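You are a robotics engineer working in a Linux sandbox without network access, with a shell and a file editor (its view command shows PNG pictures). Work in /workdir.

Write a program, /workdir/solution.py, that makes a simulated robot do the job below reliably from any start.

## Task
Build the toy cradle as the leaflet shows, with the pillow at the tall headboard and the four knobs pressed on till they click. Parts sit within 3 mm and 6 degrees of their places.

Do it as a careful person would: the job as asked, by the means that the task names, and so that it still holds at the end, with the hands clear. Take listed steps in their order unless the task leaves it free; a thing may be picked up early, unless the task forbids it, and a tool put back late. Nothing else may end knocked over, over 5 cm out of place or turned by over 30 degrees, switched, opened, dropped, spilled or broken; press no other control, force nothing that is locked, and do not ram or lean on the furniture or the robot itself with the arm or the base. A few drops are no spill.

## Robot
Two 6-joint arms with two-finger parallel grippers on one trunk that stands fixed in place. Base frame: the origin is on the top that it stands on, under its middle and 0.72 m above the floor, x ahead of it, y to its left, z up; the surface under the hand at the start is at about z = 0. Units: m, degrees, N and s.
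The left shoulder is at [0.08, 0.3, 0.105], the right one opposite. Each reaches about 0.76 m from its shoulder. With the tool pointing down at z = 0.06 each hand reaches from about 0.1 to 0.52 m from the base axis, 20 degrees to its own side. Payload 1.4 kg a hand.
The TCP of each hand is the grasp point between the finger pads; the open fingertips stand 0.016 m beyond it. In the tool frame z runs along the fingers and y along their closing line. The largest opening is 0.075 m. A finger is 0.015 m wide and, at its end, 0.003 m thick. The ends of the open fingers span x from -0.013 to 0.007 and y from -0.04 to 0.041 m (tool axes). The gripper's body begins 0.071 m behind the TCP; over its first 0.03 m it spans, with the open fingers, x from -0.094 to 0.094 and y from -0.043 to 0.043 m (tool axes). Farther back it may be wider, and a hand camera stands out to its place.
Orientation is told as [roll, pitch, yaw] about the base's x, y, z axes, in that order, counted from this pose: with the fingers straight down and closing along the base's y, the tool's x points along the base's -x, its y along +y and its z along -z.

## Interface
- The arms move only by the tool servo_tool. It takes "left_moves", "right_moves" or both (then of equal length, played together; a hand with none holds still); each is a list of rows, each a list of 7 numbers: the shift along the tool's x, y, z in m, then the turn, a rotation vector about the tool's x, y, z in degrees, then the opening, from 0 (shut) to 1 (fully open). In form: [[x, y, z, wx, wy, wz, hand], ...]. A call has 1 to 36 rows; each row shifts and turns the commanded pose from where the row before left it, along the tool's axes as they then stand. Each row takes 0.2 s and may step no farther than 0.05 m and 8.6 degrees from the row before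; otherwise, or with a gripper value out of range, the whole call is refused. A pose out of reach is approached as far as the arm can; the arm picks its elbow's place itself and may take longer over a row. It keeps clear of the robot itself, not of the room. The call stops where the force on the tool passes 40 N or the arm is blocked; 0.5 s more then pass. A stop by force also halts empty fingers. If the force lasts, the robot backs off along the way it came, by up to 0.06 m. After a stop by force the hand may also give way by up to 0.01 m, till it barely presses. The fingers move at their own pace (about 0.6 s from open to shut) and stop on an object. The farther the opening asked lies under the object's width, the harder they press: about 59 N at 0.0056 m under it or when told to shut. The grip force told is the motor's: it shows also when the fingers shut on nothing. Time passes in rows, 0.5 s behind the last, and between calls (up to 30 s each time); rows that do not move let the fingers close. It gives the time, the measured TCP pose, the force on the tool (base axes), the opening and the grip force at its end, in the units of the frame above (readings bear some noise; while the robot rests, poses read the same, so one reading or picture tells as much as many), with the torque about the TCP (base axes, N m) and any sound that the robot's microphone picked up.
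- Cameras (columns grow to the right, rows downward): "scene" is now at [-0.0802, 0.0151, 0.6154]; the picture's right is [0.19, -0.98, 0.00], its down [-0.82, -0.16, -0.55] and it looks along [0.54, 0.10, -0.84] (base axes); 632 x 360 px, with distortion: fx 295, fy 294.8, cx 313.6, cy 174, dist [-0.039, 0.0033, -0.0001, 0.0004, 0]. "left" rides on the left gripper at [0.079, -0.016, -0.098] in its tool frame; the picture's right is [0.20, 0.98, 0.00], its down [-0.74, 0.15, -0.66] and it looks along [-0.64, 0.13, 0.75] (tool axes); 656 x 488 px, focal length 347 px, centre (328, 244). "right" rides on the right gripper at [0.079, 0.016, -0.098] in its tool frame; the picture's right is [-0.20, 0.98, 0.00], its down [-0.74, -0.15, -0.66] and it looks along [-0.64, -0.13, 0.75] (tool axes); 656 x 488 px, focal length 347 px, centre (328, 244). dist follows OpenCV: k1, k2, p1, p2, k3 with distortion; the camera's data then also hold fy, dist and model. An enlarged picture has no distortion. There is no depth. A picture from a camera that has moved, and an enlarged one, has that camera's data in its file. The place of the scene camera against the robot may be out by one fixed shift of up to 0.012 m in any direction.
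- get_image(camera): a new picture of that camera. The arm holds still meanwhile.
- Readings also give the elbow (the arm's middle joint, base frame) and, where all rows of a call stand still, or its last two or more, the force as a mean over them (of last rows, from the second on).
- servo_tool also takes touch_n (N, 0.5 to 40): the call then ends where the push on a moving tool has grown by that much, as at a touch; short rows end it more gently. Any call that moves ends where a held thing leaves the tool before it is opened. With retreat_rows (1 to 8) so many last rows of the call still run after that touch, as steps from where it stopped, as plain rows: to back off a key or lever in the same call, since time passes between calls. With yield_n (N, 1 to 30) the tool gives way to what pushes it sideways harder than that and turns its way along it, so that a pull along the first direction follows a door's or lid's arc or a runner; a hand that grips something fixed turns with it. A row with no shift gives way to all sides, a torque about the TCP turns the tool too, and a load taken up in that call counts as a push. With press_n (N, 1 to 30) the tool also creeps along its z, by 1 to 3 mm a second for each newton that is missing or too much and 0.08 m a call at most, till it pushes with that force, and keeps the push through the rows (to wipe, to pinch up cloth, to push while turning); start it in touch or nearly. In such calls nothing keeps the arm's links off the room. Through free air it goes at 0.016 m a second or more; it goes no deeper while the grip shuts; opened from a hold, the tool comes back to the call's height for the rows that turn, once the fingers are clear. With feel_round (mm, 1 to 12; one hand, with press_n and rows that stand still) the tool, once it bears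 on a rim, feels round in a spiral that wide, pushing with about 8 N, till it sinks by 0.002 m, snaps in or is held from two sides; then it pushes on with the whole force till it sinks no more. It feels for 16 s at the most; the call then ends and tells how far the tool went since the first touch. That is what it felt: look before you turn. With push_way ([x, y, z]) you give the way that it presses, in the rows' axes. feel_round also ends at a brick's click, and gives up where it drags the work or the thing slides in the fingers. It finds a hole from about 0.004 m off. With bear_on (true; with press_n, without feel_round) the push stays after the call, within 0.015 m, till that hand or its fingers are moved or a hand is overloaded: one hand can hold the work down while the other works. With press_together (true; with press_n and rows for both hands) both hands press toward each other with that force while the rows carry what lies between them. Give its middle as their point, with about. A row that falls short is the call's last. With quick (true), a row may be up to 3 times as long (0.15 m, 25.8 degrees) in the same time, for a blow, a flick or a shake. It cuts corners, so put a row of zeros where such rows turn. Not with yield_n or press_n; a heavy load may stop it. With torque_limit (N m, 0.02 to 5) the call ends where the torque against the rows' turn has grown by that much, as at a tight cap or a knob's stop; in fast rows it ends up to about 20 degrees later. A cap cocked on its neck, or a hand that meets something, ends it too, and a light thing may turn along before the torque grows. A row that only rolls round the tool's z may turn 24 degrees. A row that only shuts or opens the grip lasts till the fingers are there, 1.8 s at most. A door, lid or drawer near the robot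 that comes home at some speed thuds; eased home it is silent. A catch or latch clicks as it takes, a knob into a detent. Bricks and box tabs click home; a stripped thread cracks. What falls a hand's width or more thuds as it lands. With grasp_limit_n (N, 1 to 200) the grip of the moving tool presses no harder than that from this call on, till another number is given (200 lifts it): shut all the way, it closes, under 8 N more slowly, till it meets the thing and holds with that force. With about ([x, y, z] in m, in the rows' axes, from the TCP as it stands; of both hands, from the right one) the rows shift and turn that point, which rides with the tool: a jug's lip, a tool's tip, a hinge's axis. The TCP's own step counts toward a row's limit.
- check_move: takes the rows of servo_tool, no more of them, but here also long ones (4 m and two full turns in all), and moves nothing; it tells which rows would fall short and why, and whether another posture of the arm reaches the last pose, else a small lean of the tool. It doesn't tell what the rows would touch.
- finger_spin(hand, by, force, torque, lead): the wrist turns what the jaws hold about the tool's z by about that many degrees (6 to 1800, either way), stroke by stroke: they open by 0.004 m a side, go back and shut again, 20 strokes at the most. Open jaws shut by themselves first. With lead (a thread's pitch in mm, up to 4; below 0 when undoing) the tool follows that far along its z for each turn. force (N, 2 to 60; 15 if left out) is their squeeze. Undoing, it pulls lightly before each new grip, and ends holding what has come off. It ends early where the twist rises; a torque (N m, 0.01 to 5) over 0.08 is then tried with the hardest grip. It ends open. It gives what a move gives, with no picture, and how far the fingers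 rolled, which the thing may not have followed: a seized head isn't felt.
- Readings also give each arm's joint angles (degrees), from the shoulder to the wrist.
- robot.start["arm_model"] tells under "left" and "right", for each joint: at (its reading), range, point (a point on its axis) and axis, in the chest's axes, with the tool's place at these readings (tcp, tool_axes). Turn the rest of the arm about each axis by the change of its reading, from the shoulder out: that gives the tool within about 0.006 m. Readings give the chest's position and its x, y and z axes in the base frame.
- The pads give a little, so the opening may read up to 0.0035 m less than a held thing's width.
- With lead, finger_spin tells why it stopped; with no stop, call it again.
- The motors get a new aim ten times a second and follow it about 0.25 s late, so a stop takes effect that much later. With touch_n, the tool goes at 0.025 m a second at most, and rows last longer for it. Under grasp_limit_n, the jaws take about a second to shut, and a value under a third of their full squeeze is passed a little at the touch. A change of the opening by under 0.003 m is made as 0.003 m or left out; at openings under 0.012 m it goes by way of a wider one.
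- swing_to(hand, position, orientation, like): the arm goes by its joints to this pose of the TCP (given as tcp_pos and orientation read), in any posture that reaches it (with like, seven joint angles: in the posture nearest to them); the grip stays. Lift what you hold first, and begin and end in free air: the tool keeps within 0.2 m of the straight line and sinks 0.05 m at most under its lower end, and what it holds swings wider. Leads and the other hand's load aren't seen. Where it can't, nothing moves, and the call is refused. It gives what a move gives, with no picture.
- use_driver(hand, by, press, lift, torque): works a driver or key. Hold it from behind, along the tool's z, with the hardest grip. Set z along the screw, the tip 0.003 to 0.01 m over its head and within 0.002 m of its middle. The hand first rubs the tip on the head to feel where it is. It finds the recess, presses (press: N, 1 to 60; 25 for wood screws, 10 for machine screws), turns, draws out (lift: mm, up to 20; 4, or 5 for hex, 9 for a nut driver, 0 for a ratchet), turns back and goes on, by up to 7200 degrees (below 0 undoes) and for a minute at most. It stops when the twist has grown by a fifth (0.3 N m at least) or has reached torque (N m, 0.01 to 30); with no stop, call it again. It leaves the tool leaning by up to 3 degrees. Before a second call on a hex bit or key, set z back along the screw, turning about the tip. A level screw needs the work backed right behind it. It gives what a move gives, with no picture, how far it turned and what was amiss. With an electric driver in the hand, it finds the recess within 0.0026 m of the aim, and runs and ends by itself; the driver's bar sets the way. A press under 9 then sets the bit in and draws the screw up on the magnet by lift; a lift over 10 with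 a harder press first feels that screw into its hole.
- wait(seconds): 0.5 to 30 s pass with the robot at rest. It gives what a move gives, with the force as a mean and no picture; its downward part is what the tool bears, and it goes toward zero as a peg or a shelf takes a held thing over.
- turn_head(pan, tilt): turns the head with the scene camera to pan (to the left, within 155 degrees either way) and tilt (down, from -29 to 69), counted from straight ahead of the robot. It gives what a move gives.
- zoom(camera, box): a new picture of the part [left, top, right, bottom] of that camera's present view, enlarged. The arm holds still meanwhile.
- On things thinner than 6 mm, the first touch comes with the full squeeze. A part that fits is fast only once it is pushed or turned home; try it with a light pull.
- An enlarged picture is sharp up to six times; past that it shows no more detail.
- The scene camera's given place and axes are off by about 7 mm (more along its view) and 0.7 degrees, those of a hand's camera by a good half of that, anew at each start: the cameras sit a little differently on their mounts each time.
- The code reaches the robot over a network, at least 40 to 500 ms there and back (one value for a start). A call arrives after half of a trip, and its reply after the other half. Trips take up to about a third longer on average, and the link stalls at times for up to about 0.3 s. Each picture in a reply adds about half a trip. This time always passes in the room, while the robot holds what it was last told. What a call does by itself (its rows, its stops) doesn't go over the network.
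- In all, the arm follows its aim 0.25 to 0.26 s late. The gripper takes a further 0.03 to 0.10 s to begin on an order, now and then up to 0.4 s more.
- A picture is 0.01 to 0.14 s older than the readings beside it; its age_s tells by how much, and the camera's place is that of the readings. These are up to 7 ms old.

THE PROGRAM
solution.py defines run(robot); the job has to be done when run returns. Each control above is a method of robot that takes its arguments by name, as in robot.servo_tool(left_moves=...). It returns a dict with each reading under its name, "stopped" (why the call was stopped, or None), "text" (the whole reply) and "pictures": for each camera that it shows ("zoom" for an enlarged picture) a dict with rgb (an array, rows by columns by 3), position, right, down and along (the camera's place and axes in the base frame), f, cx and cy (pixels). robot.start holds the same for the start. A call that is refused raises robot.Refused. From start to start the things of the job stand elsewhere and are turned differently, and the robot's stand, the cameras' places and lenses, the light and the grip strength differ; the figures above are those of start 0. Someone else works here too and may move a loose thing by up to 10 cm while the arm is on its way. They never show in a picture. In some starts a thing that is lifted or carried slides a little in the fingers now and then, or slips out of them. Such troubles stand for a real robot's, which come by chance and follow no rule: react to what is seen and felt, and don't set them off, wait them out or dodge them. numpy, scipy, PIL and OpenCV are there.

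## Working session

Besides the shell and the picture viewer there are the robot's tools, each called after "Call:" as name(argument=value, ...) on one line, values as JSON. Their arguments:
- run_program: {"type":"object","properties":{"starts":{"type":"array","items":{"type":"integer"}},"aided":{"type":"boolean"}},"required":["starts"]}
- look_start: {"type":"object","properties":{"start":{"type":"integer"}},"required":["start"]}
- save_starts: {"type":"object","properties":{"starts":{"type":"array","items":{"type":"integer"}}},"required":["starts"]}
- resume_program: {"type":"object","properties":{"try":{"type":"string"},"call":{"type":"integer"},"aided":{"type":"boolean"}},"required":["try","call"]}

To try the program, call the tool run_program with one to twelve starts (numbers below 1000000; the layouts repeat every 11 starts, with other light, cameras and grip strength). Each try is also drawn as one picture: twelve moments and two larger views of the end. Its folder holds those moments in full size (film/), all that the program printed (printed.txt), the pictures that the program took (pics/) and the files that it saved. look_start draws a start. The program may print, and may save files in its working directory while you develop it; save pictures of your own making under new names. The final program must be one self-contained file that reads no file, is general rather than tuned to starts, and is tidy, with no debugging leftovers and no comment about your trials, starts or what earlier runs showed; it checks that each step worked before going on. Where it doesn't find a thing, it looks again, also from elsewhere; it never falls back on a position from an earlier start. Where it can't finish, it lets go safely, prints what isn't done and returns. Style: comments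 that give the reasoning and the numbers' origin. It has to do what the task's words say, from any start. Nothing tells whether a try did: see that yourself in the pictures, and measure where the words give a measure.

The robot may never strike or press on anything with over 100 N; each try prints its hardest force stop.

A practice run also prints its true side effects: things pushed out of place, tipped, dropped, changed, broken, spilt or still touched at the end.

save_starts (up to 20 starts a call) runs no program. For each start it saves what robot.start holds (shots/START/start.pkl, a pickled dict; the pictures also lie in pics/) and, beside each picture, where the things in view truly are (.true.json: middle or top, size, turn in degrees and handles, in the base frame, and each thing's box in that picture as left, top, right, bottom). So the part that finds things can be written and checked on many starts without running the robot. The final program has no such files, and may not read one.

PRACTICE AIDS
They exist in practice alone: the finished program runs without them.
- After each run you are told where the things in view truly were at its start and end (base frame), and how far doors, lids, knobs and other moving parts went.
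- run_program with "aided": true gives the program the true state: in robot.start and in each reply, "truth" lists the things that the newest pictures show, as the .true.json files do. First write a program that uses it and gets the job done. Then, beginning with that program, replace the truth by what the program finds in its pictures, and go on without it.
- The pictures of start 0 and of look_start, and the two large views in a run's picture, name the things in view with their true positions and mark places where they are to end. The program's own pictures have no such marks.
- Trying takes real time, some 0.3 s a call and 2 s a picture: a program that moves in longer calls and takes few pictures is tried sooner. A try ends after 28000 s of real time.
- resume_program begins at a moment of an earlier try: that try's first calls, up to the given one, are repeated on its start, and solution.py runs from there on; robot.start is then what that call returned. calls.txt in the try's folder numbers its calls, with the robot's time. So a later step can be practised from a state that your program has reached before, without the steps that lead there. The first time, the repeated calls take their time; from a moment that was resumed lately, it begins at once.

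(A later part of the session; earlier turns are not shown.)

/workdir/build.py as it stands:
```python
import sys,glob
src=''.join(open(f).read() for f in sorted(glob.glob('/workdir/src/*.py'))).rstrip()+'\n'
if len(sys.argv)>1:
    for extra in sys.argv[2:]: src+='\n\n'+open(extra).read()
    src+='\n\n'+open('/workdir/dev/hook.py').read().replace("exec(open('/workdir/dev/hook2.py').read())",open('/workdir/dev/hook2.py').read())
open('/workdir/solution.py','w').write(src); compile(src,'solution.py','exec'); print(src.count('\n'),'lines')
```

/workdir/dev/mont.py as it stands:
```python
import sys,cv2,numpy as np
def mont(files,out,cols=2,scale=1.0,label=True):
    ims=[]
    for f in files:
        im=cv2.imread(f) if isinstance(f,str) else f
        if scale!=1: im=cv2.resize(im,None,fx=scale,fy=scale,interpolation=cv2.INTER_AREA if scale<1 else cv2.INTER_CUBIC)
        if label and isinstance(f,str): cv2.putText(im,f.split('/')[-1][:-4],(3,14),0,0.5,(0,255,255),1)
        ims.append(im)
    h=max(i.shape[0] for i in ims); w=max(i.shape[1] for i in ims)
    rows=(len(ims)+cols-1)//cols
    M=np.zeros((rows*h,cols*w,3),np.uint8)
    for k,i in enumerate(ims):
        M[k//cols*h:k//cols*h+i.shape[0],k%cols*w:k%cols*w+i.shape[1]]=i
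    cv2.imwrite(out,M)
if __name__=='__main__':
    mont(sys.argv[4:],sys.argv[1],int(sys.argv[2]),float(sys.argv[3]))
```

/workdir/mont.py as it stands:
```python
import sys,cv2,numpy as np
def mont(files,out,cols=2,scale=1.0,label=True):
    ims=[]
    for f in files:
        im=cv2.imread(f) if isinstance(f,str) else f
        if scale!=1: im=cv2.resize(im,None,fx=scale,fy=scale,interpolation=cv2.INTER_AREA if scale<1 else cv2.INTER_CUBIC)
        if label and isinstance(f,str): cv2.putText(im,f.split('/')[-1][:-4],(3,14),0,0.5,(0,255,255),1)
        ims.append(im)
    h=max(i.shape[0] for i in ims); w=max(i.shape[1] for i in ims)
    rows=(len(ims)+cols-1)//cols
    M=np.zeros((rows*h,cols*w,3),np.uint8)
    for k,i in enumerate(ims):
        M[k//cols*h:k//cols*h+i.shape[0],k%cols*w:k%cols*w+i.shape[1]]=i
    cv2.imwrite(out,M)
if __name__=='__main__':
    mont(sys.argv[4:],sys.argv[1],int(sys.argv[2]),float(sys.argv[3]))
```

```bash
cd /workdir && cat src/g_plan.py; cat dev/hook.py dev/hook2.py; cat sm lg
```

```text
# ---------------------------------------------------------------- planning

class Grip:
    """A way to hold a part: the tool's pose in the part's frame, and the openings before and after closing."""

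    def __init__(self, hold, width, cost, opening, force):
        self.hold, self.width, self.cost, self.opening, self.force = hold, width, cost, opening, force
        self.parting = opening if force == FIRM else width + 4 * MM

    def holds(self, width):
        """Whether an opening means that the part is between the fingers; pads give 3.5 mm, foam by a third."""
        return (self.width - 4.5 * MM if self.force == FIRM else 0.3 * self.width) < width < self.width + 2 * MM


def grips(point, yaws, width, cost=0.0, room=18, force=FIRM):
    """Grips with the fingertips at `point`. The wedge-shaped fingers stand upright at a tilt of 20 degrees."""
    return [Grip(tool(np.array(point) * MM, yaw, tilt) @ shift(z=-FINGERTIP), width * MM, cost + ((tilt - 18) / 22) ** 2,
                 (width + room) * MM, force)
            for yaw in yaws for tilt in range(-20, 41, 10)]


PEG_GRIPS = [grip for y in (-45, 45) for grip in grips((0, y, 70), range(0, 360, 45), 6.6, 4)]
GRIPS = {
    "headboard": grips((0, 0, 63), (90, 270), 7) + PEG_GRIPS,
    "footboard": grips((0, 0, 33), (90, 270), 7) + PEG_GRIPS,
    "spindle": grips((0, 0, 29), (0,), 15),
    "mattress": [grip for x in (-10, -5, 0, 5, 10) for grip in grips((x, 0, 7), (0, 180), 58, abs(x) / 50, 16, GENTLE)]
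    + grips((53, 0, 20.5), (90, 270), 34, 2, force=GENTLE) + grips((53, 0, 20.5), (0, 180), 46, 2, force=GENTLE),
    "rail": [grip for x in (-40, 0, 40) for grip in grips((x, 0, 3.5), (0, 180), 16, abs(x) / 30)],
    "knob": grips((0, 0, 9.5), (0,), 20),
}
STROKES = grips((0, 0, 17.5), range(0, 360, 45), 0, room=10)
# The turns about its z that leave a part as it was, and how far it slides over pegs or into holes.
SPINS = {"headboard": (0, 180), "footboard": (0, 180), "spindle": range(0, 360, 15), "mattress": (0,), "rail": (0, 180),
         "knob": range(0, 360, 15)}
ENTRY = {"headboard": 11 * MM, "footboard": 11 * MM, "spindle": 11 * MM, "mattress": 0.0, "rail": 19 * MM, "knob": 9 * MM}
# The other toy's parts are not modelled; they are all lower than this.
CLUTTER = 0.05


def strain(arm, pose):
    """A cost for joints near their ends or a wrist far from straight; the pose must allow a lift of 15 mm."""
    offsets = arm.belief.value[arm.hand][:6]
    joints = inverse(arm.hand, pose) - offsets
    margin = leeway(joints)
    if margin > 2:
        margin = min(margin, leeway(inverse(arm.hand, shift(z=15 * MM) @ pose) - offsets))
    if margin <= 2:
        return math.inf
    return (max(0, 22 - margin) / 12) ** 2 + ((joints[4] - 90) / 35) ** 2 + (joints[5] / 80) ** 2


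def column(arm, pose, rise):
    """Readings from a pose straight up; where the arm can't go straight, the shoulder swings it up."""
    path, height = [arm.aim(pose)], 0.0
    while height < rise - 1e-6:
        stride = min(6 * MM + height / 3, 20 * MM, rise - height)
        joints = arm.aim(shift(z=stride) @ arm.pose_at(path[-1]))
        path.append(joints if leeway(joints) > 1 else arm.raised(path[-1], stride))
        height += stride
    return path


def stance(arm, bearing, radius, height, tilt):
    """Readings with the hand at a bearing from its shoulder, counted outward."""
    yaw = SIDE[arm.hand] * bearing
    return arm.aim(tool(arm_base(arm.hand) * [1, 1, 0] + rz(yaw) @ [radius, 0, height], yaw, tilt))


class Station:
    """One end of a move: the poses that a part may have there, each with a cost, among the other things."""

    def __init__(self, planner, thing, pose, placing):
        self.planner, self.thing, self.pose, self.placing, self.known = planner, thing, pose, placing, {}
        # The fingers can't follow the mattress all the way down between the spindles.
        drops = range(0, 32, 4) if placing and thing.kind == "mattress" else (0,)
        self.poses = [(drop / 20, shift(z=drop * MM) @ pose @ frame(rz(spin))) for spin in SPINS[thing.kind] for drop in drops]
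        self.obstacles = planner.obstacles(thing)
        near = planner.part_points(but=[thing])
        near = near[np.linalg.norm(near[:, :2] - pose[:2, 3], axis=1) < 0.16]
        own = Body(SHAPES[thing.kind], pose).corners()[:, 2]
        self.rise = max(near[:, 2].max(initial=CLUTTER), own.max()) + 0.025 - own.min()

    def options(self, arm, grip):
        return sorted(((cost + strain(arm, pose @ grip.hold), k) for k, (cost, pose) in enumerate(self.poses)))

    def bound(self, arm, grip):
        return self.options(arm, grip)[0][0]

    def crowding(self, arm, grip, pose):
        """A cost for coming within 6 mm of anything on the way down to a pose, or low over the clutter."""
        part = Body(SHAPES[self.thing.kind], inv(grip.hold))
        hand = gripper(np.eye(4), grip.parting if self.placing else grip.opening)
        low = [body.moved(pose).corners()[:, 2].min() for body in hand]
        if min(low) < 0.5 * MM or low[2] < 0.012:
            return math.inf
        poses = [arm.pose_at(joints) for joints in column(arm, pose, self.rise)]
        gap = self.obstacles.gap(hand, poses, 6 * MM)
        if gap > 0 and not self.placing:
            gap = Obstacles([part.moved(pose)]).gap(hand, poses, gap)
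        if gap > 0:
            free = [above for above in poses if above[2, 3] > pose[2, 3] + ENTRY[self.thing.kind] + 6 * MM]
            gap = self.obstacles.gap([part], free, gap)
        return math.inf if gap < MM else 3 * (1 - gap / (6 * MM)) ** 2 + (max(0, CLUTTER - low[2]) / 0.02) ** 2

    def best(self, arm, grip):
        """The least cost of this arm and grip here, and the part's pose that has it."""
        if (arm, grip) not in self.known:
            best = (math.inf, None)
            for cost, k in self.options(arm, grip):
                if cost < best[0]:
                    cost += self.crowding(arm, grip, self.poses[k][1] @ grip.hold)
                    best = min(best, (cost, self.poses[k][1]), key=lambda option: option[0])
            self.known[arm, grip] = best
        return self.known[arm, grip]

    def ways(self, grips):
        """Every arm with every one of these grips as (cost, arm, grip), the best first."""
        ways = [(grip.cost + self.best(arm, grip)[0], arm, grip) for arm in self.planner.arms for grip in grips]
        return sorted(ways, key=lambda way: way[0])


class Move:
    """A part's way from one station to another in one hand; its cost is infinite if there is none."""

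    def __init__(self, source, target):
        self.source, self.target, self.cost = source, target, math.inf
        ways = [(grip.cost + source.bound(arm, grip) + target.bound(arm, grip), arm, grip)
                for arm in source.planner.arms for grip in GRIPS[source.thing.kind]]
        for bound, arm, grip in sorted(ways, key=lambda way: way[0]):
            if bound < self.cost and grip.cost + source.best(arm, grip)[0] < self.cost:
                cost = grip.cost + source.best(arm, grip)[0] + target.best(arm, grip)[0]
                if cost < self.cost:
                    self.cost, self.arm, self.grip = cost, arm, grip


class Planner(World):
    def part_points(self, but):
        return skin([thing.body() for thing in self.things if thing.kind != "leaflet" and thing not in but])

    def obstacles(self, thing):
        """All but the thing and the arms, of which only the feet count, as the other arm makes way."""
        return Obstacles(self.bodies([thing, *self.arms]) + [links(arm.hand, arm.joints)[0] for arm in self.arms])

    def in_hand(self, arm):
        return next((thing for thing in self.things if thing.parent is arm), None)

    def route(self, arm, goal):
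        """The shortest of some paths, lifted or drawn in at either end, that keeps 20 mm clear if any does."""
        start, thing = arm.joints, self.in_hand(arm)
        load = gripper(np.eye(4), max(arm.width, arm.opening)) + ([Body(SHAPES[thing.kind], thing.local())] if thing else [])
        obstacles, corners = self.obstacles(thing), np.vstack([body.corners() for body in load])

        def gap(path):
            poses = [arm.pose_at(joints) for a, b in zip(path, path[1:])
                     for joints in np.linspace(a, b, 2 + int(np.abs(b - a).max() / 3))]
            return obstacles.gap(load, poses, min(0.02, min(apply(pose, corners)[:, 2].min() for pose in poses) - CLUTTER))

        def ways_out(joints):
            lifted = arm.raised(joints, 0.05)
            drawn_in = [stance(arm, -joints[0], radius, 0.24, 25) * [1, 1, 1, 1, 1, 0] + joints * [0, 0, 0, 0, 0, 1]
                        for radius in (0.28, 0.2)]
            return [[], [lifted]] + [[via] for via in drawn_in] + [[lifted, via] for via in drawn_in]

        paths = [[start] + out + into[::-1] + [goal] for out in ways_out(start) for into in ways_out(goal)]
        paths.sort(key=lambda path: np.abs(np.diff(path, axis=0)).max(1).sum())
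        wanted, best = min(gap([start, start]), gap([goal, goal])) - MM, (-math.inf, None)
        for path in paths:
            best = max(best, (gap(path), path), key=lambda option: option[0])
            if best[0] >= wanted:
                break
        if best[0] < min(wanted, 5 * MM):
            raise Setback("no clear way for the arm")
        return best[1][1:]

    def stopover(self, source, target, overview):
        """The best first of two moves by way of a free spot on the table, and the cost of both."""
        thing = source.thing
        overview.pose = self.scene.pose()
        blue = (self.plan_view(overview, TABLE, 0) > 0.3).astype(np.uint8)
        room = cv2.distanceTransform(cv2.morphologyEx(blue, cv2.MORPH_CLOSE, np.ones((3, 3))), cv2.DIST_L2, 3) * PLAN_CELL
        outline = skin([Body(SHAPES[thing.kind], np.eye(4))])[::5]
        ends = [[way for way in station.ways(GRIPS[thing.kind])[:5] if way[0] < math.inf] for station in (source, target)]
        spots = []
        for x, y in PLAN[45:190:7, 90:410:7].reshape(-1, 2) if all(ends) else []:
            for yaw in range(0, 360 // len(SPINS[thing.kind]), 30):
                pose = frame(rz(yaw), (x, y, 0))
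                cells = ((apply(pose, outline)[:, :2] - PLAN[0, 0]) / PLAN_CELL).astype(int)
                if room[cells[:, 0], cells[:, 1]].min() > 0.012:
                    turns = [pose @ frame(rz(spin)) for spin in SPINS[thing.kind][::1 + len(SPINS[thing.kind]) // 8]]
                    spots.append((sum(min(cost + strain(arm, turn @ grip.hold) for cost, arm, grip in ways for turn in turns)
                                      for ways in ends), pose))
        best = (math.inf, None)
        for bound, pose in sorted(spots, key=lambda spot: spot[0])[:10]:
            if bound < best[0] - 0.5:
                first = Move(source, Station(self, thing, pose, True))
                best = min(best, (first.cost + Move(Station(self, thing, pose, False), target).cost, first),
                           key=lambda option: option[0])
        return best


# dev instrumentation, appended by build.py in dev builds only
import time as _t, pickle as _p, traceback as _tb, os as _os
np.set_printoptions(precision=2,suppress=True,linewidth=200)
_LOG=None; _N=[0]; _CALL=[0]; _CLOCK=[0]
def say(*a):
    global _LOG
    if _LOG is None: _LOG=open('log.txt','w')
    print('%4d'%_CALL[0],*a,file=_LOG,flush=True)
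def tw(x): return np.r_[x[:3]*1000,x[3:]/DEG]
def brief(P): return '(%.1f %.1f %.1f yaw %.1f lean %.1f)'%(*(P[:3,3]*1000),heading(P[:3,0]),lean(P))
def label(t): return getattr(t,'kind',None) or getattr(t,'hand',None) or getattr(t,'name','?')
def _draw(fit,txt):
    im=fit.shot.rgb[:,:,::-1].astype(np.uint8).copy(); m=fit.marks
    if len(m)>=8:
        for u,h in zip(m.shot.project(m.points)[0],fit.hits): cv2.circle(im,tuple((u*4).round().astype(int)),4,(0,255,0) if h else (0,0,255),-1,cv2.LINE_AA,2)
    cv2.putText(im,txt,(3,im.shape[0]-6),0,0.5,(0,255,255),1); _os.makedirs('fits',exist_ok=True); cv2.imwrite('fits/%03d.jpg'%_N[0],im,[1,80])
def _wrap(cls,name,after=None,before=None):
    f=getattr(cls,name)
    def g(*a,**k):
        try:
            if before: before(*a,**k)
        except Exception: say('HOOKERR',_tb.format_exc())
        try: r=f(*a,**k)
        except Exception as e:
            if not getattr(e,'_said',0): e._said=1; say('!!',name,type(e).__name__,e, '' if isinstance(e,Setback) else _tb.format_exc())
            raise
        try:
            if after: after(r,*a,**k)
        except Exception: say('HOOKERR',_tb.format_exc())
        return r
    setattr(cls,name,g)
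def _m(fit,w,shot,cam,thing,extra=None):
    _N[0]+=1; t='#%d %s sees %s n=%d sup %.2f fill %.2f sur %.1f%s'%(_N[0],cam.name,label(thing),len(fit.marks),fit.support,fit.fill(),fit.surprise,'' if extra is None else ' +%.0f'%(extra[0]*1000))
    say('     ',t,tw(fit.twist)); _draw(fit,t)
_wrap(World,'measure',_m)
_wrap(World,'see',lambda r,w,s,c,t,*a,**k: r is True or say('      see ->',r,label(t)))
_wrap(World,'guesses',lambda r,w,s,k,*a: say('guess',[('%.2f'%sc,brief(p)) for sc,p in r]))
_wrap(World,'seek',lambda r,w,c,o,t,*a,**k: say('seek',t.kind,r,brief(t.pose())))
class _Spy:
    def __init__(s,r): s._r=r; s.truth={}
    def __getattr__(s,n):
        f=getattr(s._r,n)
        if n in('start','Refused'): return f
        def g(**k):
            r=f(**k); _CALL[0]+=1; _CLOCK[0]=r.get('clock',_CLOCK[0])
            odd=[l for l in r['text'].split('\n') if l and not l.startswith(('left_','right_','chest','head pan','clock','left joints allow','right joints allow'))] if n not in('zoom','get_image') else []
            if odd or r['stopped']: say('   >>',n,r['stopped'],odd)
            if r.get('truth'): s.truth=r['truth']
            return r
        return g
exec(open('/workdir/dev/hook2.py').read())
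_run=run
def run(robot):
    t=_t.process_time()
    try: _run(_Spy(robot))
    except Exception as e: say('CRASH',_tb.format_exc()); print('CRASH',repr(e)[:80])
    finally: say('END clock',_CLOCK[0],'cpu %.0f'%(_t.process_time()-t))
def _tr(w,kind,P):
    T=[t for t in (w.robot.truth or []) if t['name'].endswith(kind)]
    if not T: return ''
    t=min(T,key=lambda t:norm(np.array(t['centre'][:2])-P[:2,3])); return 'TRUE %s yaw %s tilt %s'%(t['centre'],t['yaw'],t.get('tilt'))
def _g(g): h=g.hold; return 'tilt %.0f at %s'%(math.acos(np.clip(-h[2,2],-1,1))/DEG*(1 if h[2,0]<0 else -1),apply(h,[0,0,FINGERTIP])*1000)
def _note(r,a,reply,s): a.force=np.array(reply.get(a.hand+"_mean force") or reply[a.hand+"_wrist_force"])
_wrap(Arm,'note',_note)
_wrap(Builder,'pick',before=lambda w,m: say('PICK',m.source.thing.kind,m.arm.hand,'cost %.1f'%m.cost,_g(m.grip),brief(m.source.thing.pose())))
_wrap(Builder,'grasp',lambda r,w,a,t,g,h: say('  grasp w %.1f'%(a.width*1000),'off',tw(twist(t.local()@h))))
def _hi(r,w,a,goal,points,*k):
    miss=apply(a.pose_at(a.raised(a.joints,-r)),points)-apply(goal(),points); t=w.in_hand(a)
    say('  home_in left %.1f miss'%(r*1000),(miss[:,:2]*1000).ravel(),'n',_S[0],*(['hold',tw(twist(shift(*-PINCH)@t.local()@inv(_H[0])@shift(*PINCH)))] if t else []))
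_S=[0]; _H=[np.eye(4)]
_wrap(Builder,'grasp',lambda r,w,a,t,g,h: _H.__setitem__(0,t.local()))
_wrap(Builder,'home_in',_hi,lambda *a:_S.__setitem__(0,0))
_wrap(Arm,'settle',lambda r,a,j: (_S.__setitem__(0,_S[0]+1),say('    settle err',a.joints-j)))
_Z=[0]
_wrap(Arm,'lower',lambda r,a,h: say('  lower %.1f went %.1f F'%(h*1000,(_Z[0]-a.pose()[2,3])*1000),a.force),lambda a,h:_Z.__setitem__(0,a.pose()[2,3]))
_wrap(Builder,'sink',lambda r,w,a,g,h: say('  sink h %.1f'%(h()*1000),'off',tw(twist(inv(g(0))@a.pose())),'F',a.force))
_wrap(Builder,'fit_in',before=lambda w,a,t,s: say('FIT',t.kind,s.pose[:3,3]*1000))
_wrap(Builder,'set_down',before=lambda w,a,t,s: say('SETDOWN',t.kind,brief(s)))
_wrap(Builder,'misfit',lambda r,w,t,s: say('  misfit %.2f'%r,t.kind,tw(twist(inv(s.pose)@t.local()))))
_wrap(Builder,'check_seat',lambda r,w,a,t,s: say('SITS',t.kind,'floor',brief(w.floor.pose()),_tr(w,'floor',w.floor.pose()),'|',_tr(w,t.kind,t.pose())))
_wrap(Arm,'wind_up',lambda r,a,f: say('    press',f,'pinch',apply(a.pose(),PINCH)*1000,'F',a.force))
_wrap(Planner,'stopover',lambda r,*a: say('stopover',r[0]))
_wrap(Builder,'back_off')
import json as _json
_SEATS=sum(STEPS,[])
class _P(_p.Pickler):
    def persistent_id(s,o):
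        if isinstance(o,_Spy): return 'robot'
        if isinstance(o,Seat): return 'seat %d'%_SEATS.index(o)
        if isinstance(o,list) and len(o) and isinstance(o[0],Solid):
            for k,v in SHAPES.items():
                if v is o: return 'shape '+k
        if isinstance(o,type) and globals().get(o.__name__) is o and o.__module__==Arm.__module__: return o.__name__
        if isinstance(o,dict) and 'rgb' in o: return 'lens '+_json.dumps({k:v for k,v in o.items() if k in('f','cx','cy','dist')},default=list)
def _save(w,*a):
    _os.makedirs('state',exist_ok=True); _P(open('state/%d.pkl'%_CALL[0],'wb')).dump(w)
def _load(f,robot):
    class U(_p.Unpickler):
        def persistent_load(s,i):
            a,_,b=i.partition(' ')
            return robot if a=='robot' else _json.loads(b) if a=='lens' else _SEATS[int(b)] if a=='seat' else SHAPES[b] if a=='shape' else globals()[i]
    return U(open(f,'rb')).load()
_wrap(Builder,'advance',before=_save)
_run0=run
def run(robot):
    if _os.path.exists('/workdir/dev/resume.txt'):
        r,c=open('/workdir/dev/resume.txt').read().split(); _CALL[0]=int(c)
        w=_load('/workdir/runs/%s/state/%s.pkl'%(r,c),robot); globals().get('RESUME',Builder.finish)(w)
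    else: _run0(robot)
#!/usr/bin/env python3
# sm RUN [start]: one line per try plus the anomalies
import sys,glob,re
for d in sorted(glob.glob('/workdir/runs/%s_start%s'%(sys.argv[1],sys.argv[2] if len(sys.argv)>2 else '*')),key=lambda d:int(d.split('start')[1])):
    try: L=open(d+'/log.txt').read().split('\n')
    except: print(d,'no log'); continue
    sits=''.join(l.split()[2][0] for l in L if ' SITS ' in l); mis=[float(L[i-1].split()[2]) for i,l in enumerate(L) if ' SITS ' in l and 'misfit' in L[i-1]]
    print('==',d.split('/')[-1],sits,'worst misfit %.2f'%max(mis+[0]),'snaps',sum('snap' in l for l in L),[l.strip() for l in L if 'END' in l]); last=''; n=0
    for l in L:
        if re.search(r'PICK|FIT|SETDOWN',l): last=' '.join(l.split()[1:5])[:32]
        if re.search(r'!!|>>|CRASH|HOOKERR|seek \w+ (False|None)|SETDOWN|NOTE',l) and 'snap' not in l:
            n+=1
            if n<14: print('  ',re.sub(' +',' ',l)[:170],'<',last)
#!/bin/bash
# lg RUN: log without the single fits and settles
grep -v '  #[0-9]* \|settle err\|see -> None\|^ *[0-9]* guess' /workdir/runs/$1*/log.txt | cut -c1-${W:-190}
```

```bash
cd /workdir && ./sm 023; grep -n "PICK mattress" -A75 runs/023_start1/log.txt | grep -v "settle err" | cut -c1-170 | head -90
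```

```text
== 023_start1 hfssssmrr worst misfit 0.73 snaps 0 ['617 END clock 1356.7 cpu 59']
    120 !! fit_in Setback the headboard didn't find its seat  < FIT headboard [84. 0.
    456 !! check_seat Setback the mattress doesn't sit right  < FIT mattress [ 0.
    475 !! check_seat Setback the mattress doesn't sit right  < FIT mattress [ 0.
    493 !! check_seat Setback the mattress doesn't sit right  < FIT mattress [ 0.
    614 !! pick Setback the knob isn't where it was  < PICK knob right cost
== 023_start2 hfssssmrrkkkk worst misfit 0.69 snaps 4 ['685 END clock 1626.9 cpu 63']
    312 !! check_seat Setback the mattress doesn't sit right  < FIT mattress [ 0.
    333 !! check_seat Setback the mattress doesn't sit right  < FIT mattress [ 0.
    352 !! check_seat Setback the mattress doesn't sit right  < FIT mattress [ 0.
    522 !! pick Setback the knob isn't where it was  < PICK knob right cost
== 023_start5 hfssss worst misfit 0.28 snaps 0 ['370 END clock 791.1 cpu 53']
    23 seek knob False (256.0 285.0 0.0 yaw 0.0 lean 0.0) < 
    356 !! check_seat Setback the mattress doesn't sit right  < FIT mattress [ 0.
    359 !! advance Setback there is no way to bring the mattress  < FIT mattress [ 0.
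    362 !! advance Setback there is no way to bring the mattress  < FIT mattress [ 0.
    365 !! advance Setback there is no way to bring the mattress  < FIT mattress [ 0.
    368 !! advance Setback there is no way to bring the mattress  < FIT mattress [ 0.
== 023_start9 hfssss worst misfit 0.27 snaps 0 ['310 END clock 787.7 cpu 78']
    270 !! pick Setback the mattress isn't where it was  < PICK mattress right cost
    278 !! pick Setback the mattress isn't where it was  < PICK mattress right cost
    286 !! pick Setback the mattress isn't where it was  < PICK mattress right cost
    294 !! pick Setback the mattress isn't where it was  < PICK mattress right cost
    306 !! pick Setback the mattress isn't where it was  < PICK mattress right cost
511: 410 PICK mattress right cost 3.1 tilt 30 at [-10.   0.   7.] (583.1 -483.8 -0.0 yaw 171.7 lean 0.1)
512- 414       #314 right sees mattress n=119 sup 1.00 fill 1.00 sur 2.3 [ 2.45  1.79 -6.39  0.09 -0.7   0.07]
515- 418       #315 right sees mattress n=251 sup 0.92 fill 0.99 sur 1.1 [-0.56 -0.89  0.02 -0.11 -0.11  0.14]
518- 422       #316 right sees mattress n=324 sup 0.91 fill 0.98 sur 1.3 [-0.57  0.39 -0.47  0.17  0.18 -0.04]
520- 424       #317 right sees mattress n=329 sup 0.88 fill 0.98 sur 1.5 [-0.37 -0.3   0.21  0.04  0.03 -0.03]
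521- 424   home_in left 4.9 miss [0.37 0.57 0.41 0.56] n 2
522- 428   lower 4.9 went 3.7 F [-4.4  1.7 -0.5]
523- 429   grasp w 40.6 off [ 0.86 -0.    0.75 -0.    0.21  0.  ]
524- 432       #318 right sees mattress n=257 sup 0.84 fill 0.92 sur 2.1 [ 1.37  0.04  0.62  0.2  -0.08  0.06]
525- 432       #319 scene sees mattress n=104 sup 0.70 fill 0.89 sur 1.6 [-0.2   0.83 -1.29  0.08 -0.08 -0.24]
526- 432       #320 scene sees mattress n=98 sup 0.71 fill 0.90 sur 1.9 +5 [-2.64  2.18 -3.06  0.63 -0.03 -0.16]
527- 432       #321 scene sees mattress n=98 sup 0.76 fill 0.90 sur 2.6 +12 [-5.97  4.05 -5.38  1.7   0.17  0.16]
528- 432 FIT mattress [ 0.  0. 36.]
529- 435       #322 right sees floor n=122 sup 0.94 fill 0.94 sur 0.8 [-0.83 -0.25 -0.54  0.05  0.08 -0.13]
530- 435       #323 right sees mattress n=250 sup 0.90 fill 0.95 sur 1.1 [ 0.28 -0.    0.16  0.03 -0.04 -0.03]
531- 435       #324 scene sees floor n=318 sup 0.92 fill 0.97 sur 1.4 [ 0.05 -0.17  0.01  0.01  0.    0.04]
532- 435       #325 scene sees mattress n=48 sup 1.00 fill 0.96 sur 0.7 [ 0.02  0.1   0.06  0.02 -0.   -0.06]
534- 438       #326 right sees floor n=113 sup 0.95 fill 0.97 sur 2.1 [-0.49  0.8  -0.07  0.01  0.03 -0.06]
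535- 438       #327 right sees mattress n=250 sup 0.90 fill 0.94 sur 0.9 [ 0.16 -0.02  0.08  0.   -0.02  0.01]
536- 438       #328 scene sees floor n=311 sup 0.92 fill 0.97 sur 0.7 [-0.02 -0.05  0.01  0.   -0.    0.03]
537- 438       #329 scene sees mattress n=48 sup 0.96 fill 0.96 sur 0.8 [0.21 0.14 0.09 0.01 0.03 0.02]
540- 443       #330 right sees floor n=205 sup 0.75 fill 0.99 sur 1.4 [-0.25  0.13 -0.08 -0.26  0.15  0.11]
541- 443       #331 right sees floor n=202 sup 0.77 fill 0.99 sur 1.3 +3 [-0.35  0.08 -0.04 -0.26  0.19  0.16]
542- 443       #332 right sees floor n=198 sup 0.79 fill 0.99 sur 1.3 +15 [-0.37  0.09 -0.02 -0.24  0.21  0.18]
543- 443       #333 right sees mattress n=66 sup 0.11 fill 0.10 sur 0.9 [ 0.06 -0.07  0.06  0.01  0.   -0.  ]
544- 443       #334 right sees mattress n=83 sup 0.31 fill 0.38 sur 1.8 +5 [  5.63  -0.33  -0.15   0.23 -10.52  -0.8 ]
545- 443       #335 right sees mattress n=81 sup 0.37 fill 0.35 sur 0.8 +12 [  5.24  -0.36  -0.61   0.56 -10.24  -0.98]
546- 443       see -> False mattress
547- 443       #336 scene sees floor n=250 sup 0.93 fill 0.98 sur 0.8 [-0.05  0.02  0.03 -0.    0.01  0.02]
548- 443       #337 scene sees mattress n=40 sup 0.05 fill 0.44 sur 0.4 [-0.02  0.06  0.02 -0.01 -0.    0.  ]
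549- 443       #338 scene sees mattress n=41 sup 0.98 fill 0.77 sur 2.1 +5 [  6.65   0.14   3.89   0.4  -19.    -0.48]
551- 446       #339 right sees floor n=63 sup 0.83 fill 0.79 sur 1.5 [-1.04 -1.05  0.39 -0.09 -0.   -0.01]
552- 446       #340 right sees mattress n=0 sup 0.00 fill 0.00 sur 0.0 [0. 0. 0. 0. 0. 0.]
553- 446       see -> None mattress
554- 446       #341 scene sees floor n=239 sup 0.94 fill 0.98 sur 0.7 [-0.01  0.01  0.02 -0.    0.01  0.02]
555- 446       #342 scene sees mattress n=16 sup 1.00 fill 0.67 sur 0.7 [ 0.17 -0.13 -0.07  0.04 -0.1  -0.11]
556- 446       see -> None mattress
558- 449       #343 right sees floor n=51 sup 0.78 fill 0.80 sur 1.4 [-0.09  0.4   0.01 -0.02 -0.    0.06]
559- 449       #344 right sees floor n=51 sup 0.78 fill 0.80 sur 0.3 +3 [-0.04  0.05  0.02  0.03  0.    0.54]
560- 449       #345 right sees floor n=51 sup 0.73 fill 0.80 sur 0.1 +15 [-0.23 -0.26  0.01  0.02  0.    0.7 ]
561- 449       #346 right sees mattress n=0 sup 0.00 fill 0.00 sur 0.0 [0. 0. 0. 0. 0. 0.]
562- 449       see -> None mattress
563- 449       #347 scene sees floor n=239 sup 0.94 fill 0.98 sur 0.6 [-0.01 -0.    0.01  0.    0.01  0.02]
564- 449       #348 scene sees mattress n=18 sup 0.94 fill 0.59 sur 1.0 [ 1.37 -0.14  0.14  0.12 -0.74 -0.44]
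565- 449       see -> None mattress
566- 449   home_in left 6.1 miss [-0.19 -0.32 -0.13 -0.1 ] n 3 hold [ 2.17 -0.08 -3.32  0.85 19.12  0.14]
567- 450   lower 6.1 went 6.0 F [ 0.6 -0.2  0. ]
568- 454       #349 right sees floor n=252 sup 0.94 fill 0.94 sur 2.8 [ 3.18 -0.64 -0.1   0.22 -0.59  3.07]
569- 454       #350 right sees mattress n=48 sup 0.94 fill 1.00 sur 0.8 [-1.55 -2.05  0.   -0.01 -0.    0.38]
570- 454       #351 scene sees floor n=307 sup 0.96 fill 0.97 sur 2.3 [ 1.96  0.09  0.01  0.01 -0.    0.43]
571- 454       #352 scene sees mattress n=72 sup 0.68 fill 0.88 sur 3.0 [-1.5   0.78 -0.06 -0.02 -0.14  0.55]
572- 454       #353 scene sees mattress n=75 sup 0.83 fill 0.91 sur 1.4 +5 [-4.28  2.96 -5.65  0.53 -0.76  0.46]
573- 456       #354 scene sees floor n=276 sup 0.93 fill 0.96 sur 0.6 [-0.01  0.01  0.01 -0.   -0.01  0.04]
574- 456       #355 scene sees mattress n=78 sup 0.90 fill 0.92 sur 1.3 [-0.46  0.37 -1.17 -0.75 -0.11 -0.13]
575- 456   misfit 3.12 mattress [-6.29  1.25 -6.83 -0.21 -0.86  0.64]
576- 456 !! check_seat Setback the mattress doesn't sit right 
577- 460       #356 right sees floor n=353 sup 0.90 fill 0.89 sur 1.8 [ 2.18 -0.51 -0.84  0.03 -0.13  0.32]
580- 464       #357 right sees floor n=270 sup 0.91 fill 0.92 sur 1.1 [ 1.12 -0.14 -0.24  0.07 -0.18 -0.07]
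582- 466       #358 right sees floor n=270 sup 0.90 fill 0.91 sur 0.6 [-0.02  0.19 -0.11  0.01  0.02 -0.02]
583- 466   home_in left 7.2 miss [-0.53  0.53] n 2
584- 468   lower 9.2 went 9.3 F [-0.7 -0.6  0.7]
585- 468     press [-1.98  0.32 -8.  ] pinch [ 275.29 -193.32   59.37] F [-0.7 -0.6  0.7]
586- 473       #359 right sees floor n=361 sup 0.89 fill 0.92 sur 0.5 [ 0.12  0.4  -0.2  -0.02  0.05  0.03]
```

```bash
cd /workdir && python3 mont.py tmp/m.png 3 0.8 runs/023_start1/fits/{327,329,334,338,339,342}.jpg
```

```text
(no output)
```

View /workdir/tmp/m.png

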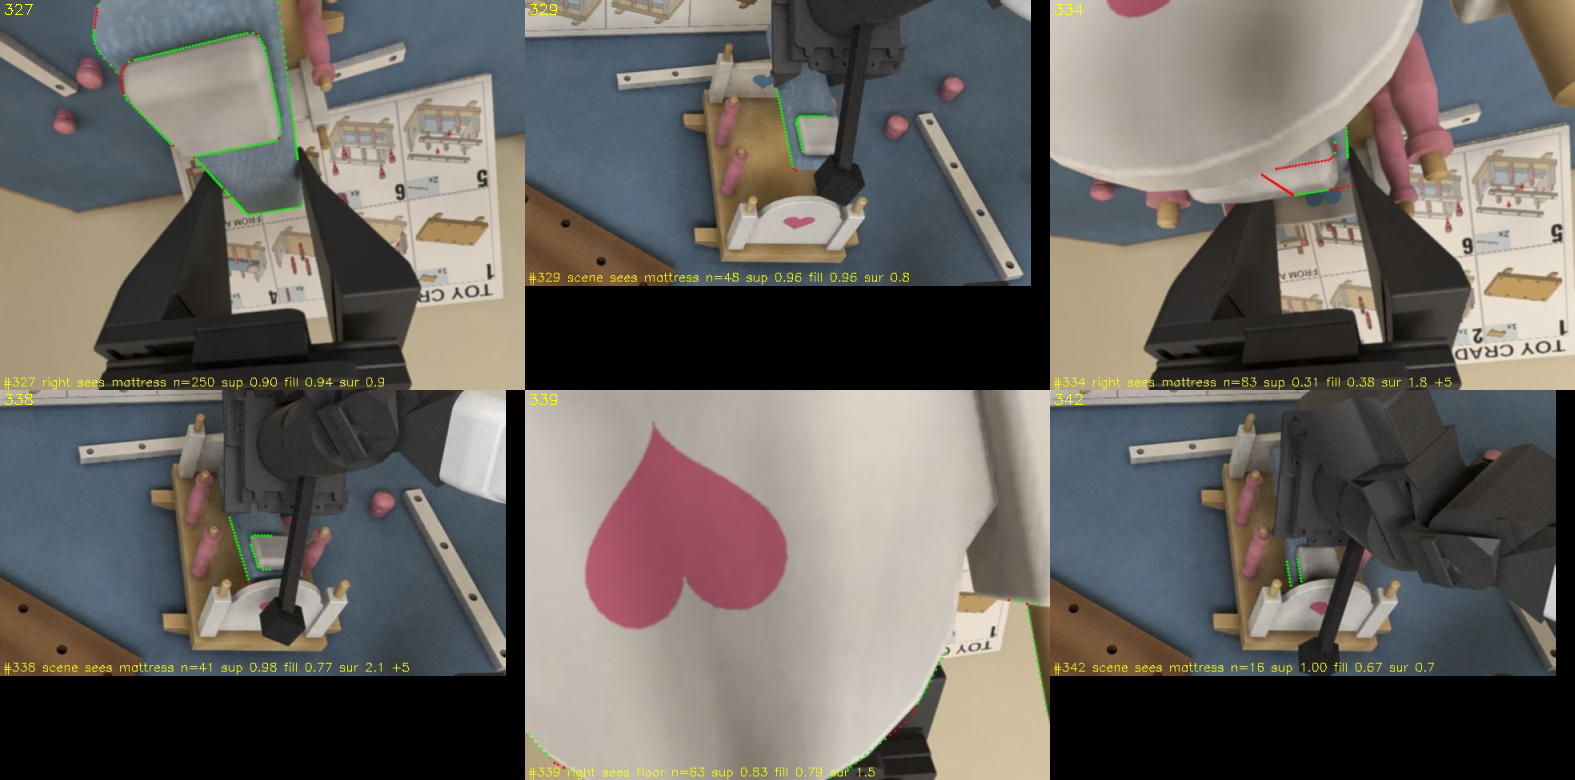

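```bash
cd /workdir && sed -n 432,456p runs/023_start1/calls.txt | cut -c1-260; sed -n 528,540p runs/023_start1/log.txt | cut -c1-150; grep -n "PICK mattress" -A60 runs/023_start5/log.txt | cut -c1-170 | head -75
```

```text
432 950.3 s zoom
433 955.2 s servo_tool
434 955.3 s get_image
435 955.4 s zoom
436 962.3 s servo_tool
437 962.3 s get_image
438 962.4 s zoom
439 969.3 s servo_tool
440 971.3 s servo_tool
441 977.9 s servo_tool
442 977.9 s get_image
443 978.0 s zoom
444 985.9 s servo_tool
445 985.9 s get_image
446 986.0 s zoom
447 992.9 s servo_tool
448 992.9 s get_image
449 993.0 s zoom
450 994.7 s servo_tool
451 997.7 s servo_tool
452 999.8 s servo_tool
453 999.9 s get_image
454 1000.0 s zoom
455 1006.5 s servo_tool
456 1006.5 s zoom
 432 FIT mattress [ 0.  0. 36.]
 435       #322 right sees floor n=122 sup 0.94 fill 0.94 sur 0.8 [-0.83 -0.25 -0.54  0.05  0.08 -0.13]
 435       #323 right sees mattress n=250 sup 0.90 fill 0.95 sur 1.1 [ 0.28 -0.    0.16  0.03 -0.04 -0.03]
 435       #324 scene sees floor n=318 sup 0.92 fill 0.97 sur 1.4 [ 0.05 -0.17  0.01  0.01  0.    0.04]
 435       #325 scene sees mattress n=48 sup 1.00 fill 0.96 sur 0.7 [ 0.02  0.1   0.06  0.02 -0.   -0.06]
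 436     settle err [-0.05 -0.46 -0.36  0.57 -0.24 -0.26]
 438       #326 right sees floor n=113 sup 0.95 fill 0.97 sur 2.1 [-0.49  0.8  -0.07  0.01  0.03 -0.06]
 438       #327 right sees mattress n=250 sup 0.90 fill 0.94 sur 0.9 [ 0.16 -0.02  0.08  0.   -0.02  0.01]
 438       #328 scene sees floor n=311 sup 0.92 fill 0.97 sur 0.7 [-0.02 -0.05  0.01  0.   -0.    0.03]
 438       #329 scene sees mattress n=48 sup 0.96 fill 0.96 sur 0.8 [0.21 0.14 0.09 0.01 0.03 0.02]
 439     settle err [-0.11  0.06  0.12  0.06 -0.04  0.03]
 441     settle err [-0.07 -0.29  0.17  0.12 -0.05 -0.09]
 443       #330 right sees floor n=205 sup 0.75 fill 0.99 sur 1.4 [-0.25  0.13 -0.08 -0.26  0.15  0.11]
383: 314 PICK mattress right cost 1.9 tilt 20 at [0. 0. 7.] (487.1 -536.2 -0.0 yaw 159.7 lean 0.1)
384- 316       #222 right sees mattress n=179 sup 0.98 fill 0.98 sur 3.6 [-1.77 -1.69 -4.01 -0.02 -0.5   0.22]
385- 317     settle err [-0.09 -0.34  0.59 -0.18 -0.24  0.11]
386- 319     settle err [ 0.13  0.18 -0.25 -0.06  0.12  0.13]
387- 320       #223 right sees mattress n=281 sup 0.95 fill 1.00 sur 1.3 [ 0.31  0.44 -0.35  0.25  0.14 -0.09]
388- 321     settle err [-0.15  0.4  -0.08  0.13 -0.01 -0.18]
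389- 323     settle err [ 0.02 -0.18  0.15 -0.13 -0.09  0.05]
390- 324       #224 right sees mattress n=340 sup 0.91 fill 0.98 sur 0.9 [ 0.24 -0.55  0.29 -0.02  0.08  0.07]
391- 324   home_in left 7.5 miss [ 0.31 -0.13  0.34 -0.14] n 1
392- 328   lower 7.5 went 6.1 F [-1.8  0.6  0. ]
393- 329   grasp w 40.6 off [ 1.1   0.    1.17  0.    0.16 -0.  ]
394- 332       #225 right sees mattress n=259 sup 0.88 fill 0.96 sur 1.5 [ 0.2   0.06  0.96  0.2   0.04 -0.13]
395- 332       #226 scene sees mattress n=119 sup 0.77 fill 0.87 sur 1.3 [-0.61  0.91 -0.63  0.24 -0.02  0.04]
396- 332       #227 scene sees mattress n=116 sup 0.84 fill 0.86 sur 2.2 +5 [-3.55  2.29 -2.76  1.25  0.15  0.16]
397- 332       #228 scene sees mattress n=114 sup 0.85 fill 0.86 sur 2.1 +12 [-5.15  3.05 -3.99  1.68  0.16  0.21]
398- 332 FIT mattress [ 0.  0. 36.]
399- 335       #229 right sees floor n=218 sup 0.88 fill 0.74 sur 0.7 [ 0.15  0.58 -0.71  0.06  0.03  0.1 ]
400- 335       #230 right sees mattress n=275 sup 0.92 fill 0.97 sur 3.0 [ 5.23 -0.93  4.14 -1.15 -0.31 -0.34]
401- 335       #231 scene sees floor n=399 sup 0.92 fill 0.96 sur 0.8 [ 0.   -0.02  0.03  0.   -0.    0.06]
402- 335       #232 scene sees mattress n=92 sup 0.93 fill 0.83 sur 1.2 [-0.05  0.28  0.14 -0.03  0.   -0.04]
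403- 336     settle err [-0.02 -0.04 -0.08  0.06  0.1  -0.21]
404- 338       #233 right sees floor n=167 sup 0.90 fill 0.97 sur 2.8 [-0.58  0.99 -0.1  -0.08  0.02 -0.13]
405- 338       #234 right sees mattress n=274 sup 0.91 fill 0.97 sur 1.0 [ 0.03 -0.09  0.08 -0.15  0.04  0.02]
406- 338       #235 scene sees floor n=397 sup 0.94 fill 0.97 sur 1.0 [ 0.03 -0.09  0.01  0.01 -0.    0.03]
407- 338       #236 scene sees mattress n=92 sup 0.95 fill 0.81 sur 0.8 [-0.13 -0.09 -0.1   0.06 -0.03  0.04]
408- 339     settle err [ 0.06 -0.03  0.01  0.09  0.08 -0.13]
409- 341     settle err [ 0.03  0.16 -0.15 -0.02 -0.11  0.02]
410- 343       #237 right sees floor n=256 sup 0.74 fill 0.93 sur 1.7 [-0.32 -0.91 -0.4  -0.13  0.12  0.31]
411- 343       #238 right sees floor n=256 sup 0.75 fill 0.93 sur 0.8 +3 [-0.23 -0.92 -0.41 -0.13  0.07  0.35]
412- 343       #239 right sees floor n=254 sup 0.76 fill 0.93 sur 0.8 +15 [-0.29 -0.91 -0.42 -0.12  0.1   0.34]
413- 343       #240 right sees mattress n=140 sup 0.06 fill 0.25 sur 0.8 [ 0.05 -0.08  0.06  0.01  0.   -0.  ]
414- 343       #241 right sees mattress n=126 sup 0.78 fill 0.79 sur 2.3 +5 [  3.66  -0.08  -0.06  -0.53 -21.17   0.02]
415- 343       #242 right sees mattress n=125 sup 0.78 fill 0.78 sur 0.9 +12 [  2.91  -0.07  -0.41  -0.24 -21.19   0.1 ]
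416- 343       #243 scene sees floor n=325 sup 0.91 fill 0.98 sur 1.4 [ 0.09 -0.08  0.01  0.01  0.01  0.04]
417- 343       #244 scene sees mattress n=74 sup 0.91 fill 0.51 sur 2.0 [ 0.63  0.04 -0.16  0.15  0.07  0.04]
418- 343       see -> False mattress
419- 344     settle err [-0.05  0.19 -0.02  0.02 -0.04  0.21]
420- 346       #245 right sees floor n=154 sup 0.69 fill 0.90 sur 1.0 [ 0.17  0.57  0.12 -0.07 -0.15  0.01]
421- 346       #246 right sees floor n=153 sup 0.69 fill 0.90 sur 0.8 +3 [ 0.11  0.5   0.13 -0.1  -0.13  0.01]
422- 346       #247 right sees floor n=153 sup 0.67 fill 0.90 sur 0.6 +15 [ 0.13  0.56  0.16 -0.06 -0.12  0.04]
423- 346       #248 right sees mattress n=0 sup 0.00 fill 0.00 sur 0.0 [0. 0. 0. 0. 0. 0.]
424- 346       see -> None mattress
425- 346       #249 scene sees floor n=261 sup 0.89 fill 0.97 sur 1.3 [ 0.03 -0.06  0.01  0.01  0.    0.05]
426- 346       #250 scene sees mattress n=58 sup 0.88 fill 0.72 sur 3.9 [ 1.64 -0.1  -0.25  0.21 -0.2   0.18]
427- 347     settle err [ 0.09 -0.08 -0.25  0.25  0.16 -0.11]
428- 349       #251 right sees floor n=150 sup 0.67 fill 0.90 sur 1.2 [ 0.15 -0.32 -0.21 -0.01 -0.1   0.06]
429- 349       #252 right sees floor n=150 sup 0.67 fill 0.90 sur 0.9 +3 [ 0.19 -0.44 -0.23 -0.02 -0.11  0.18]
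430- 349       #253 right sees floor n=151 sup 0.69 fill 0.90 sur 0.9 +15 [ 0.2  -0.45 -0.24 -0.03 -0.12  0.18]
431- 349       #254 right sees mattress n=0 sup 0.00 fill 0.00 sur 0.0 [0. 0. 0. 0. 0. 0.]
432- 349       see -> None mattress
433- 349       #255 scene sees floor n=261 sup 0.90 fill 0.97 sur 1.0 [ 0.02 -0.06  0.01  0.01  0.    0.03]
434- 349       #256 scene sees mattress n=58 sup 0.93 fill 0.74 sur 1.8 [ 0.52  0.15 -0.07  0.1  -0.05 -0.01]
435- 349   home_in left 8.6 miss [-0.19 -0.35 -0.27 -0.56] n 3 hold [-0.96  0.14 -1.41  0.41 21.24  0.01]
436- 350   lower 8.6 went 8.5 F [-0.8  0.2  0.4]
437- 354       #257 right sees floor n=281 sup 0.93 fill 0.94 sur 1.5 [ 4.23  1.49 -0.56  0.13 -0.19  0.13]
438- 354       #258 right sees mattress n=79 sup 0.95 fill 0.98 sur 0.5 [ 0.21  0.75 -0.06 -0.01 -0.03  0.79]
439- 354       #259 scene sees floor n=428 sup 0.93 fill 0.97 sur 2.4 [ 1.04 -0.72  0.05  0.   -0.    0.54]
440- 354       #260 scene sees mattress n=67 sup 0.54 fill 0.83 sur 1.4 [-0.06 -0.06 -0.03 -0.02 -0.12  0.06]
441- 354       #261 scene sees mattress n=66 sup 0.67 fill 0.87 sur 1.8 +5 [ -1.86   2.5   -2.78 -13.14   0.24   0.48]
442- 356       #262 scene sees floor n=273 sup 0.92 fill 0.95 sur 0.8 [-0.01  0.04  0.02 -0.    0.    0.06]
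443- 356       #263 scene sees mattress n=64 sup 0.66 fill 0.92 sur 0.8 [-1.81  1.45 -1.74  0.22  0.07  0.01]
```

```bash
cd /workdir && cat dev/st.py dev/off.py; ls runs/023_start1 runs/023_start1/state | head -50; ls runs/023_start1/pics | wc -l
```

```text
# offline access to saved states: exec after off.py
import io
_SEATS=sum(STEPS,[])
def load(run,call,k=0):
    robot=Fake(k)
    class U(pickle.Unpickler):
        def persistent_load(s,i):
            a,_,b=i.partition(' ')
            return robot if a=='robot' else json.loads(b) if a=='lens' else _SEATS[int(b)] if a=='seat' else SHAPES[b] if a=='shape' else globals()[i]
    return U(open(glob.glob('/workdir/runs/%s*/state/%s.pkl'%(run,call))[0],'rb')).load()
def tw(x): return np.r_[x[:3]*1000,x[3:]/DEG]
def draw(fit,s=1):
    im=cv2.resize(fit.shot.rgb[:,:,::-1].astype(np.uint8),None,fx=s,fy=s,interpolation=cv2.INTER_CUBIC); m=fit.marks
    if len(m)>=8:
        for u,h in zip(m.shot.project(m.points)[0],fit.hits): cv2.circle(im,tuple(((u+.5)*s*4-2).round().astype(int)),4,(0,255,0) if h else (0,0,255),-1,cv2.LINE_AA,2)
    return im
import sys,glob,json,pickle,time
sys.path.insert(0,'/workdir/dev')
for f in sorted(glob.glob('/workdir/src/*.py')): exec(compile(open(f).read(),f,'exec'))
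from mont import mont
np.set_printoptions(precision=2,suppress=True,linewidth=170)
def campose(p): return frame(Rotation.from_matrix(np.array([p['right'],p['down'],p['along']]).T).as_matrix(),p['position'])
def brief(P): return '(%.0f %.0f %.0f y%.0f)'%(*(P[:3,3]*1000),heading(P[:3,0]))
def loadpic(f):
    p=json.load(open(f+'.json')); p['rgb']=cv2.imread(f+'.png')[:,:,::-1].copy(); return p
class Fake:
    class Refused(Exception): pass
    def __init__(s,k): s.start=pickle.load(open('/workdir/shots/%d/start.pkl'%k,'rb'))
def world(k,cls=None):
    w=(cls or World)(Fake(k)); p=loadpic(sorted(glob.glob('/workdir/runs/013_start%d/pics/*_zoom.png'%k))[0][:-4])
    w.belief.value[w.scene]=campose(p)
    for arm in w.arms:
        s=SIDE[arm.hand]; arm.joints=arm.command=inverse(arm.hand,tool((0.06,s*0.56,0.2),s*90,20))
    return w,Shot(p,campose(p))
def truth(k):
    seen=[]
    for x in glob.glob(f'/workdir/shots/{k}/pics/*.true.json'):
        for t in json.load(open(x))['things']:
            e=(t['name'].replace('cradle ',''),*t['centre'][:2],t['yaw'])
            if e not in seen: seen.append(e)
    if k==1: seen.append(('knob',.262,-.483,0))
    if k==5: seen.append(('knob',.16,-.5,0))
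    fb=[e for e in seen if e[0]=='footboard'][0]; H=frame(rz(fb[3]+180),(fb[1],fb[2],0))@shift(-.0211)
    out=[(e[0],frame(rz(e[3]+(180 if e[0]=='mattress' else 0)),(e[1],e[2],0))) for e in seen if e[0] in('floor','mattress','rail','knob')]
    return out+[('holder',H)]
runs/023_start1:
calls.txt
film
film.png
fits
log.txt
pics
printed.txt
solution.py
state

runs/023_start1/state:
123.pkl
174.pkl
18.pkl
227.pkl
269.pkl
315.pkl
363.pkl
410.pkl
458.pkl
477.pkl
495.pkl
512.pkl
561.pkl
612.pkl
506
```

```bash
cd /workdir && python3 mont.py tmp/m.png 3 0.8 runs/023_start5/fits/{234,236,241,244,250,258}.jpg
```

```text
(no output)
```

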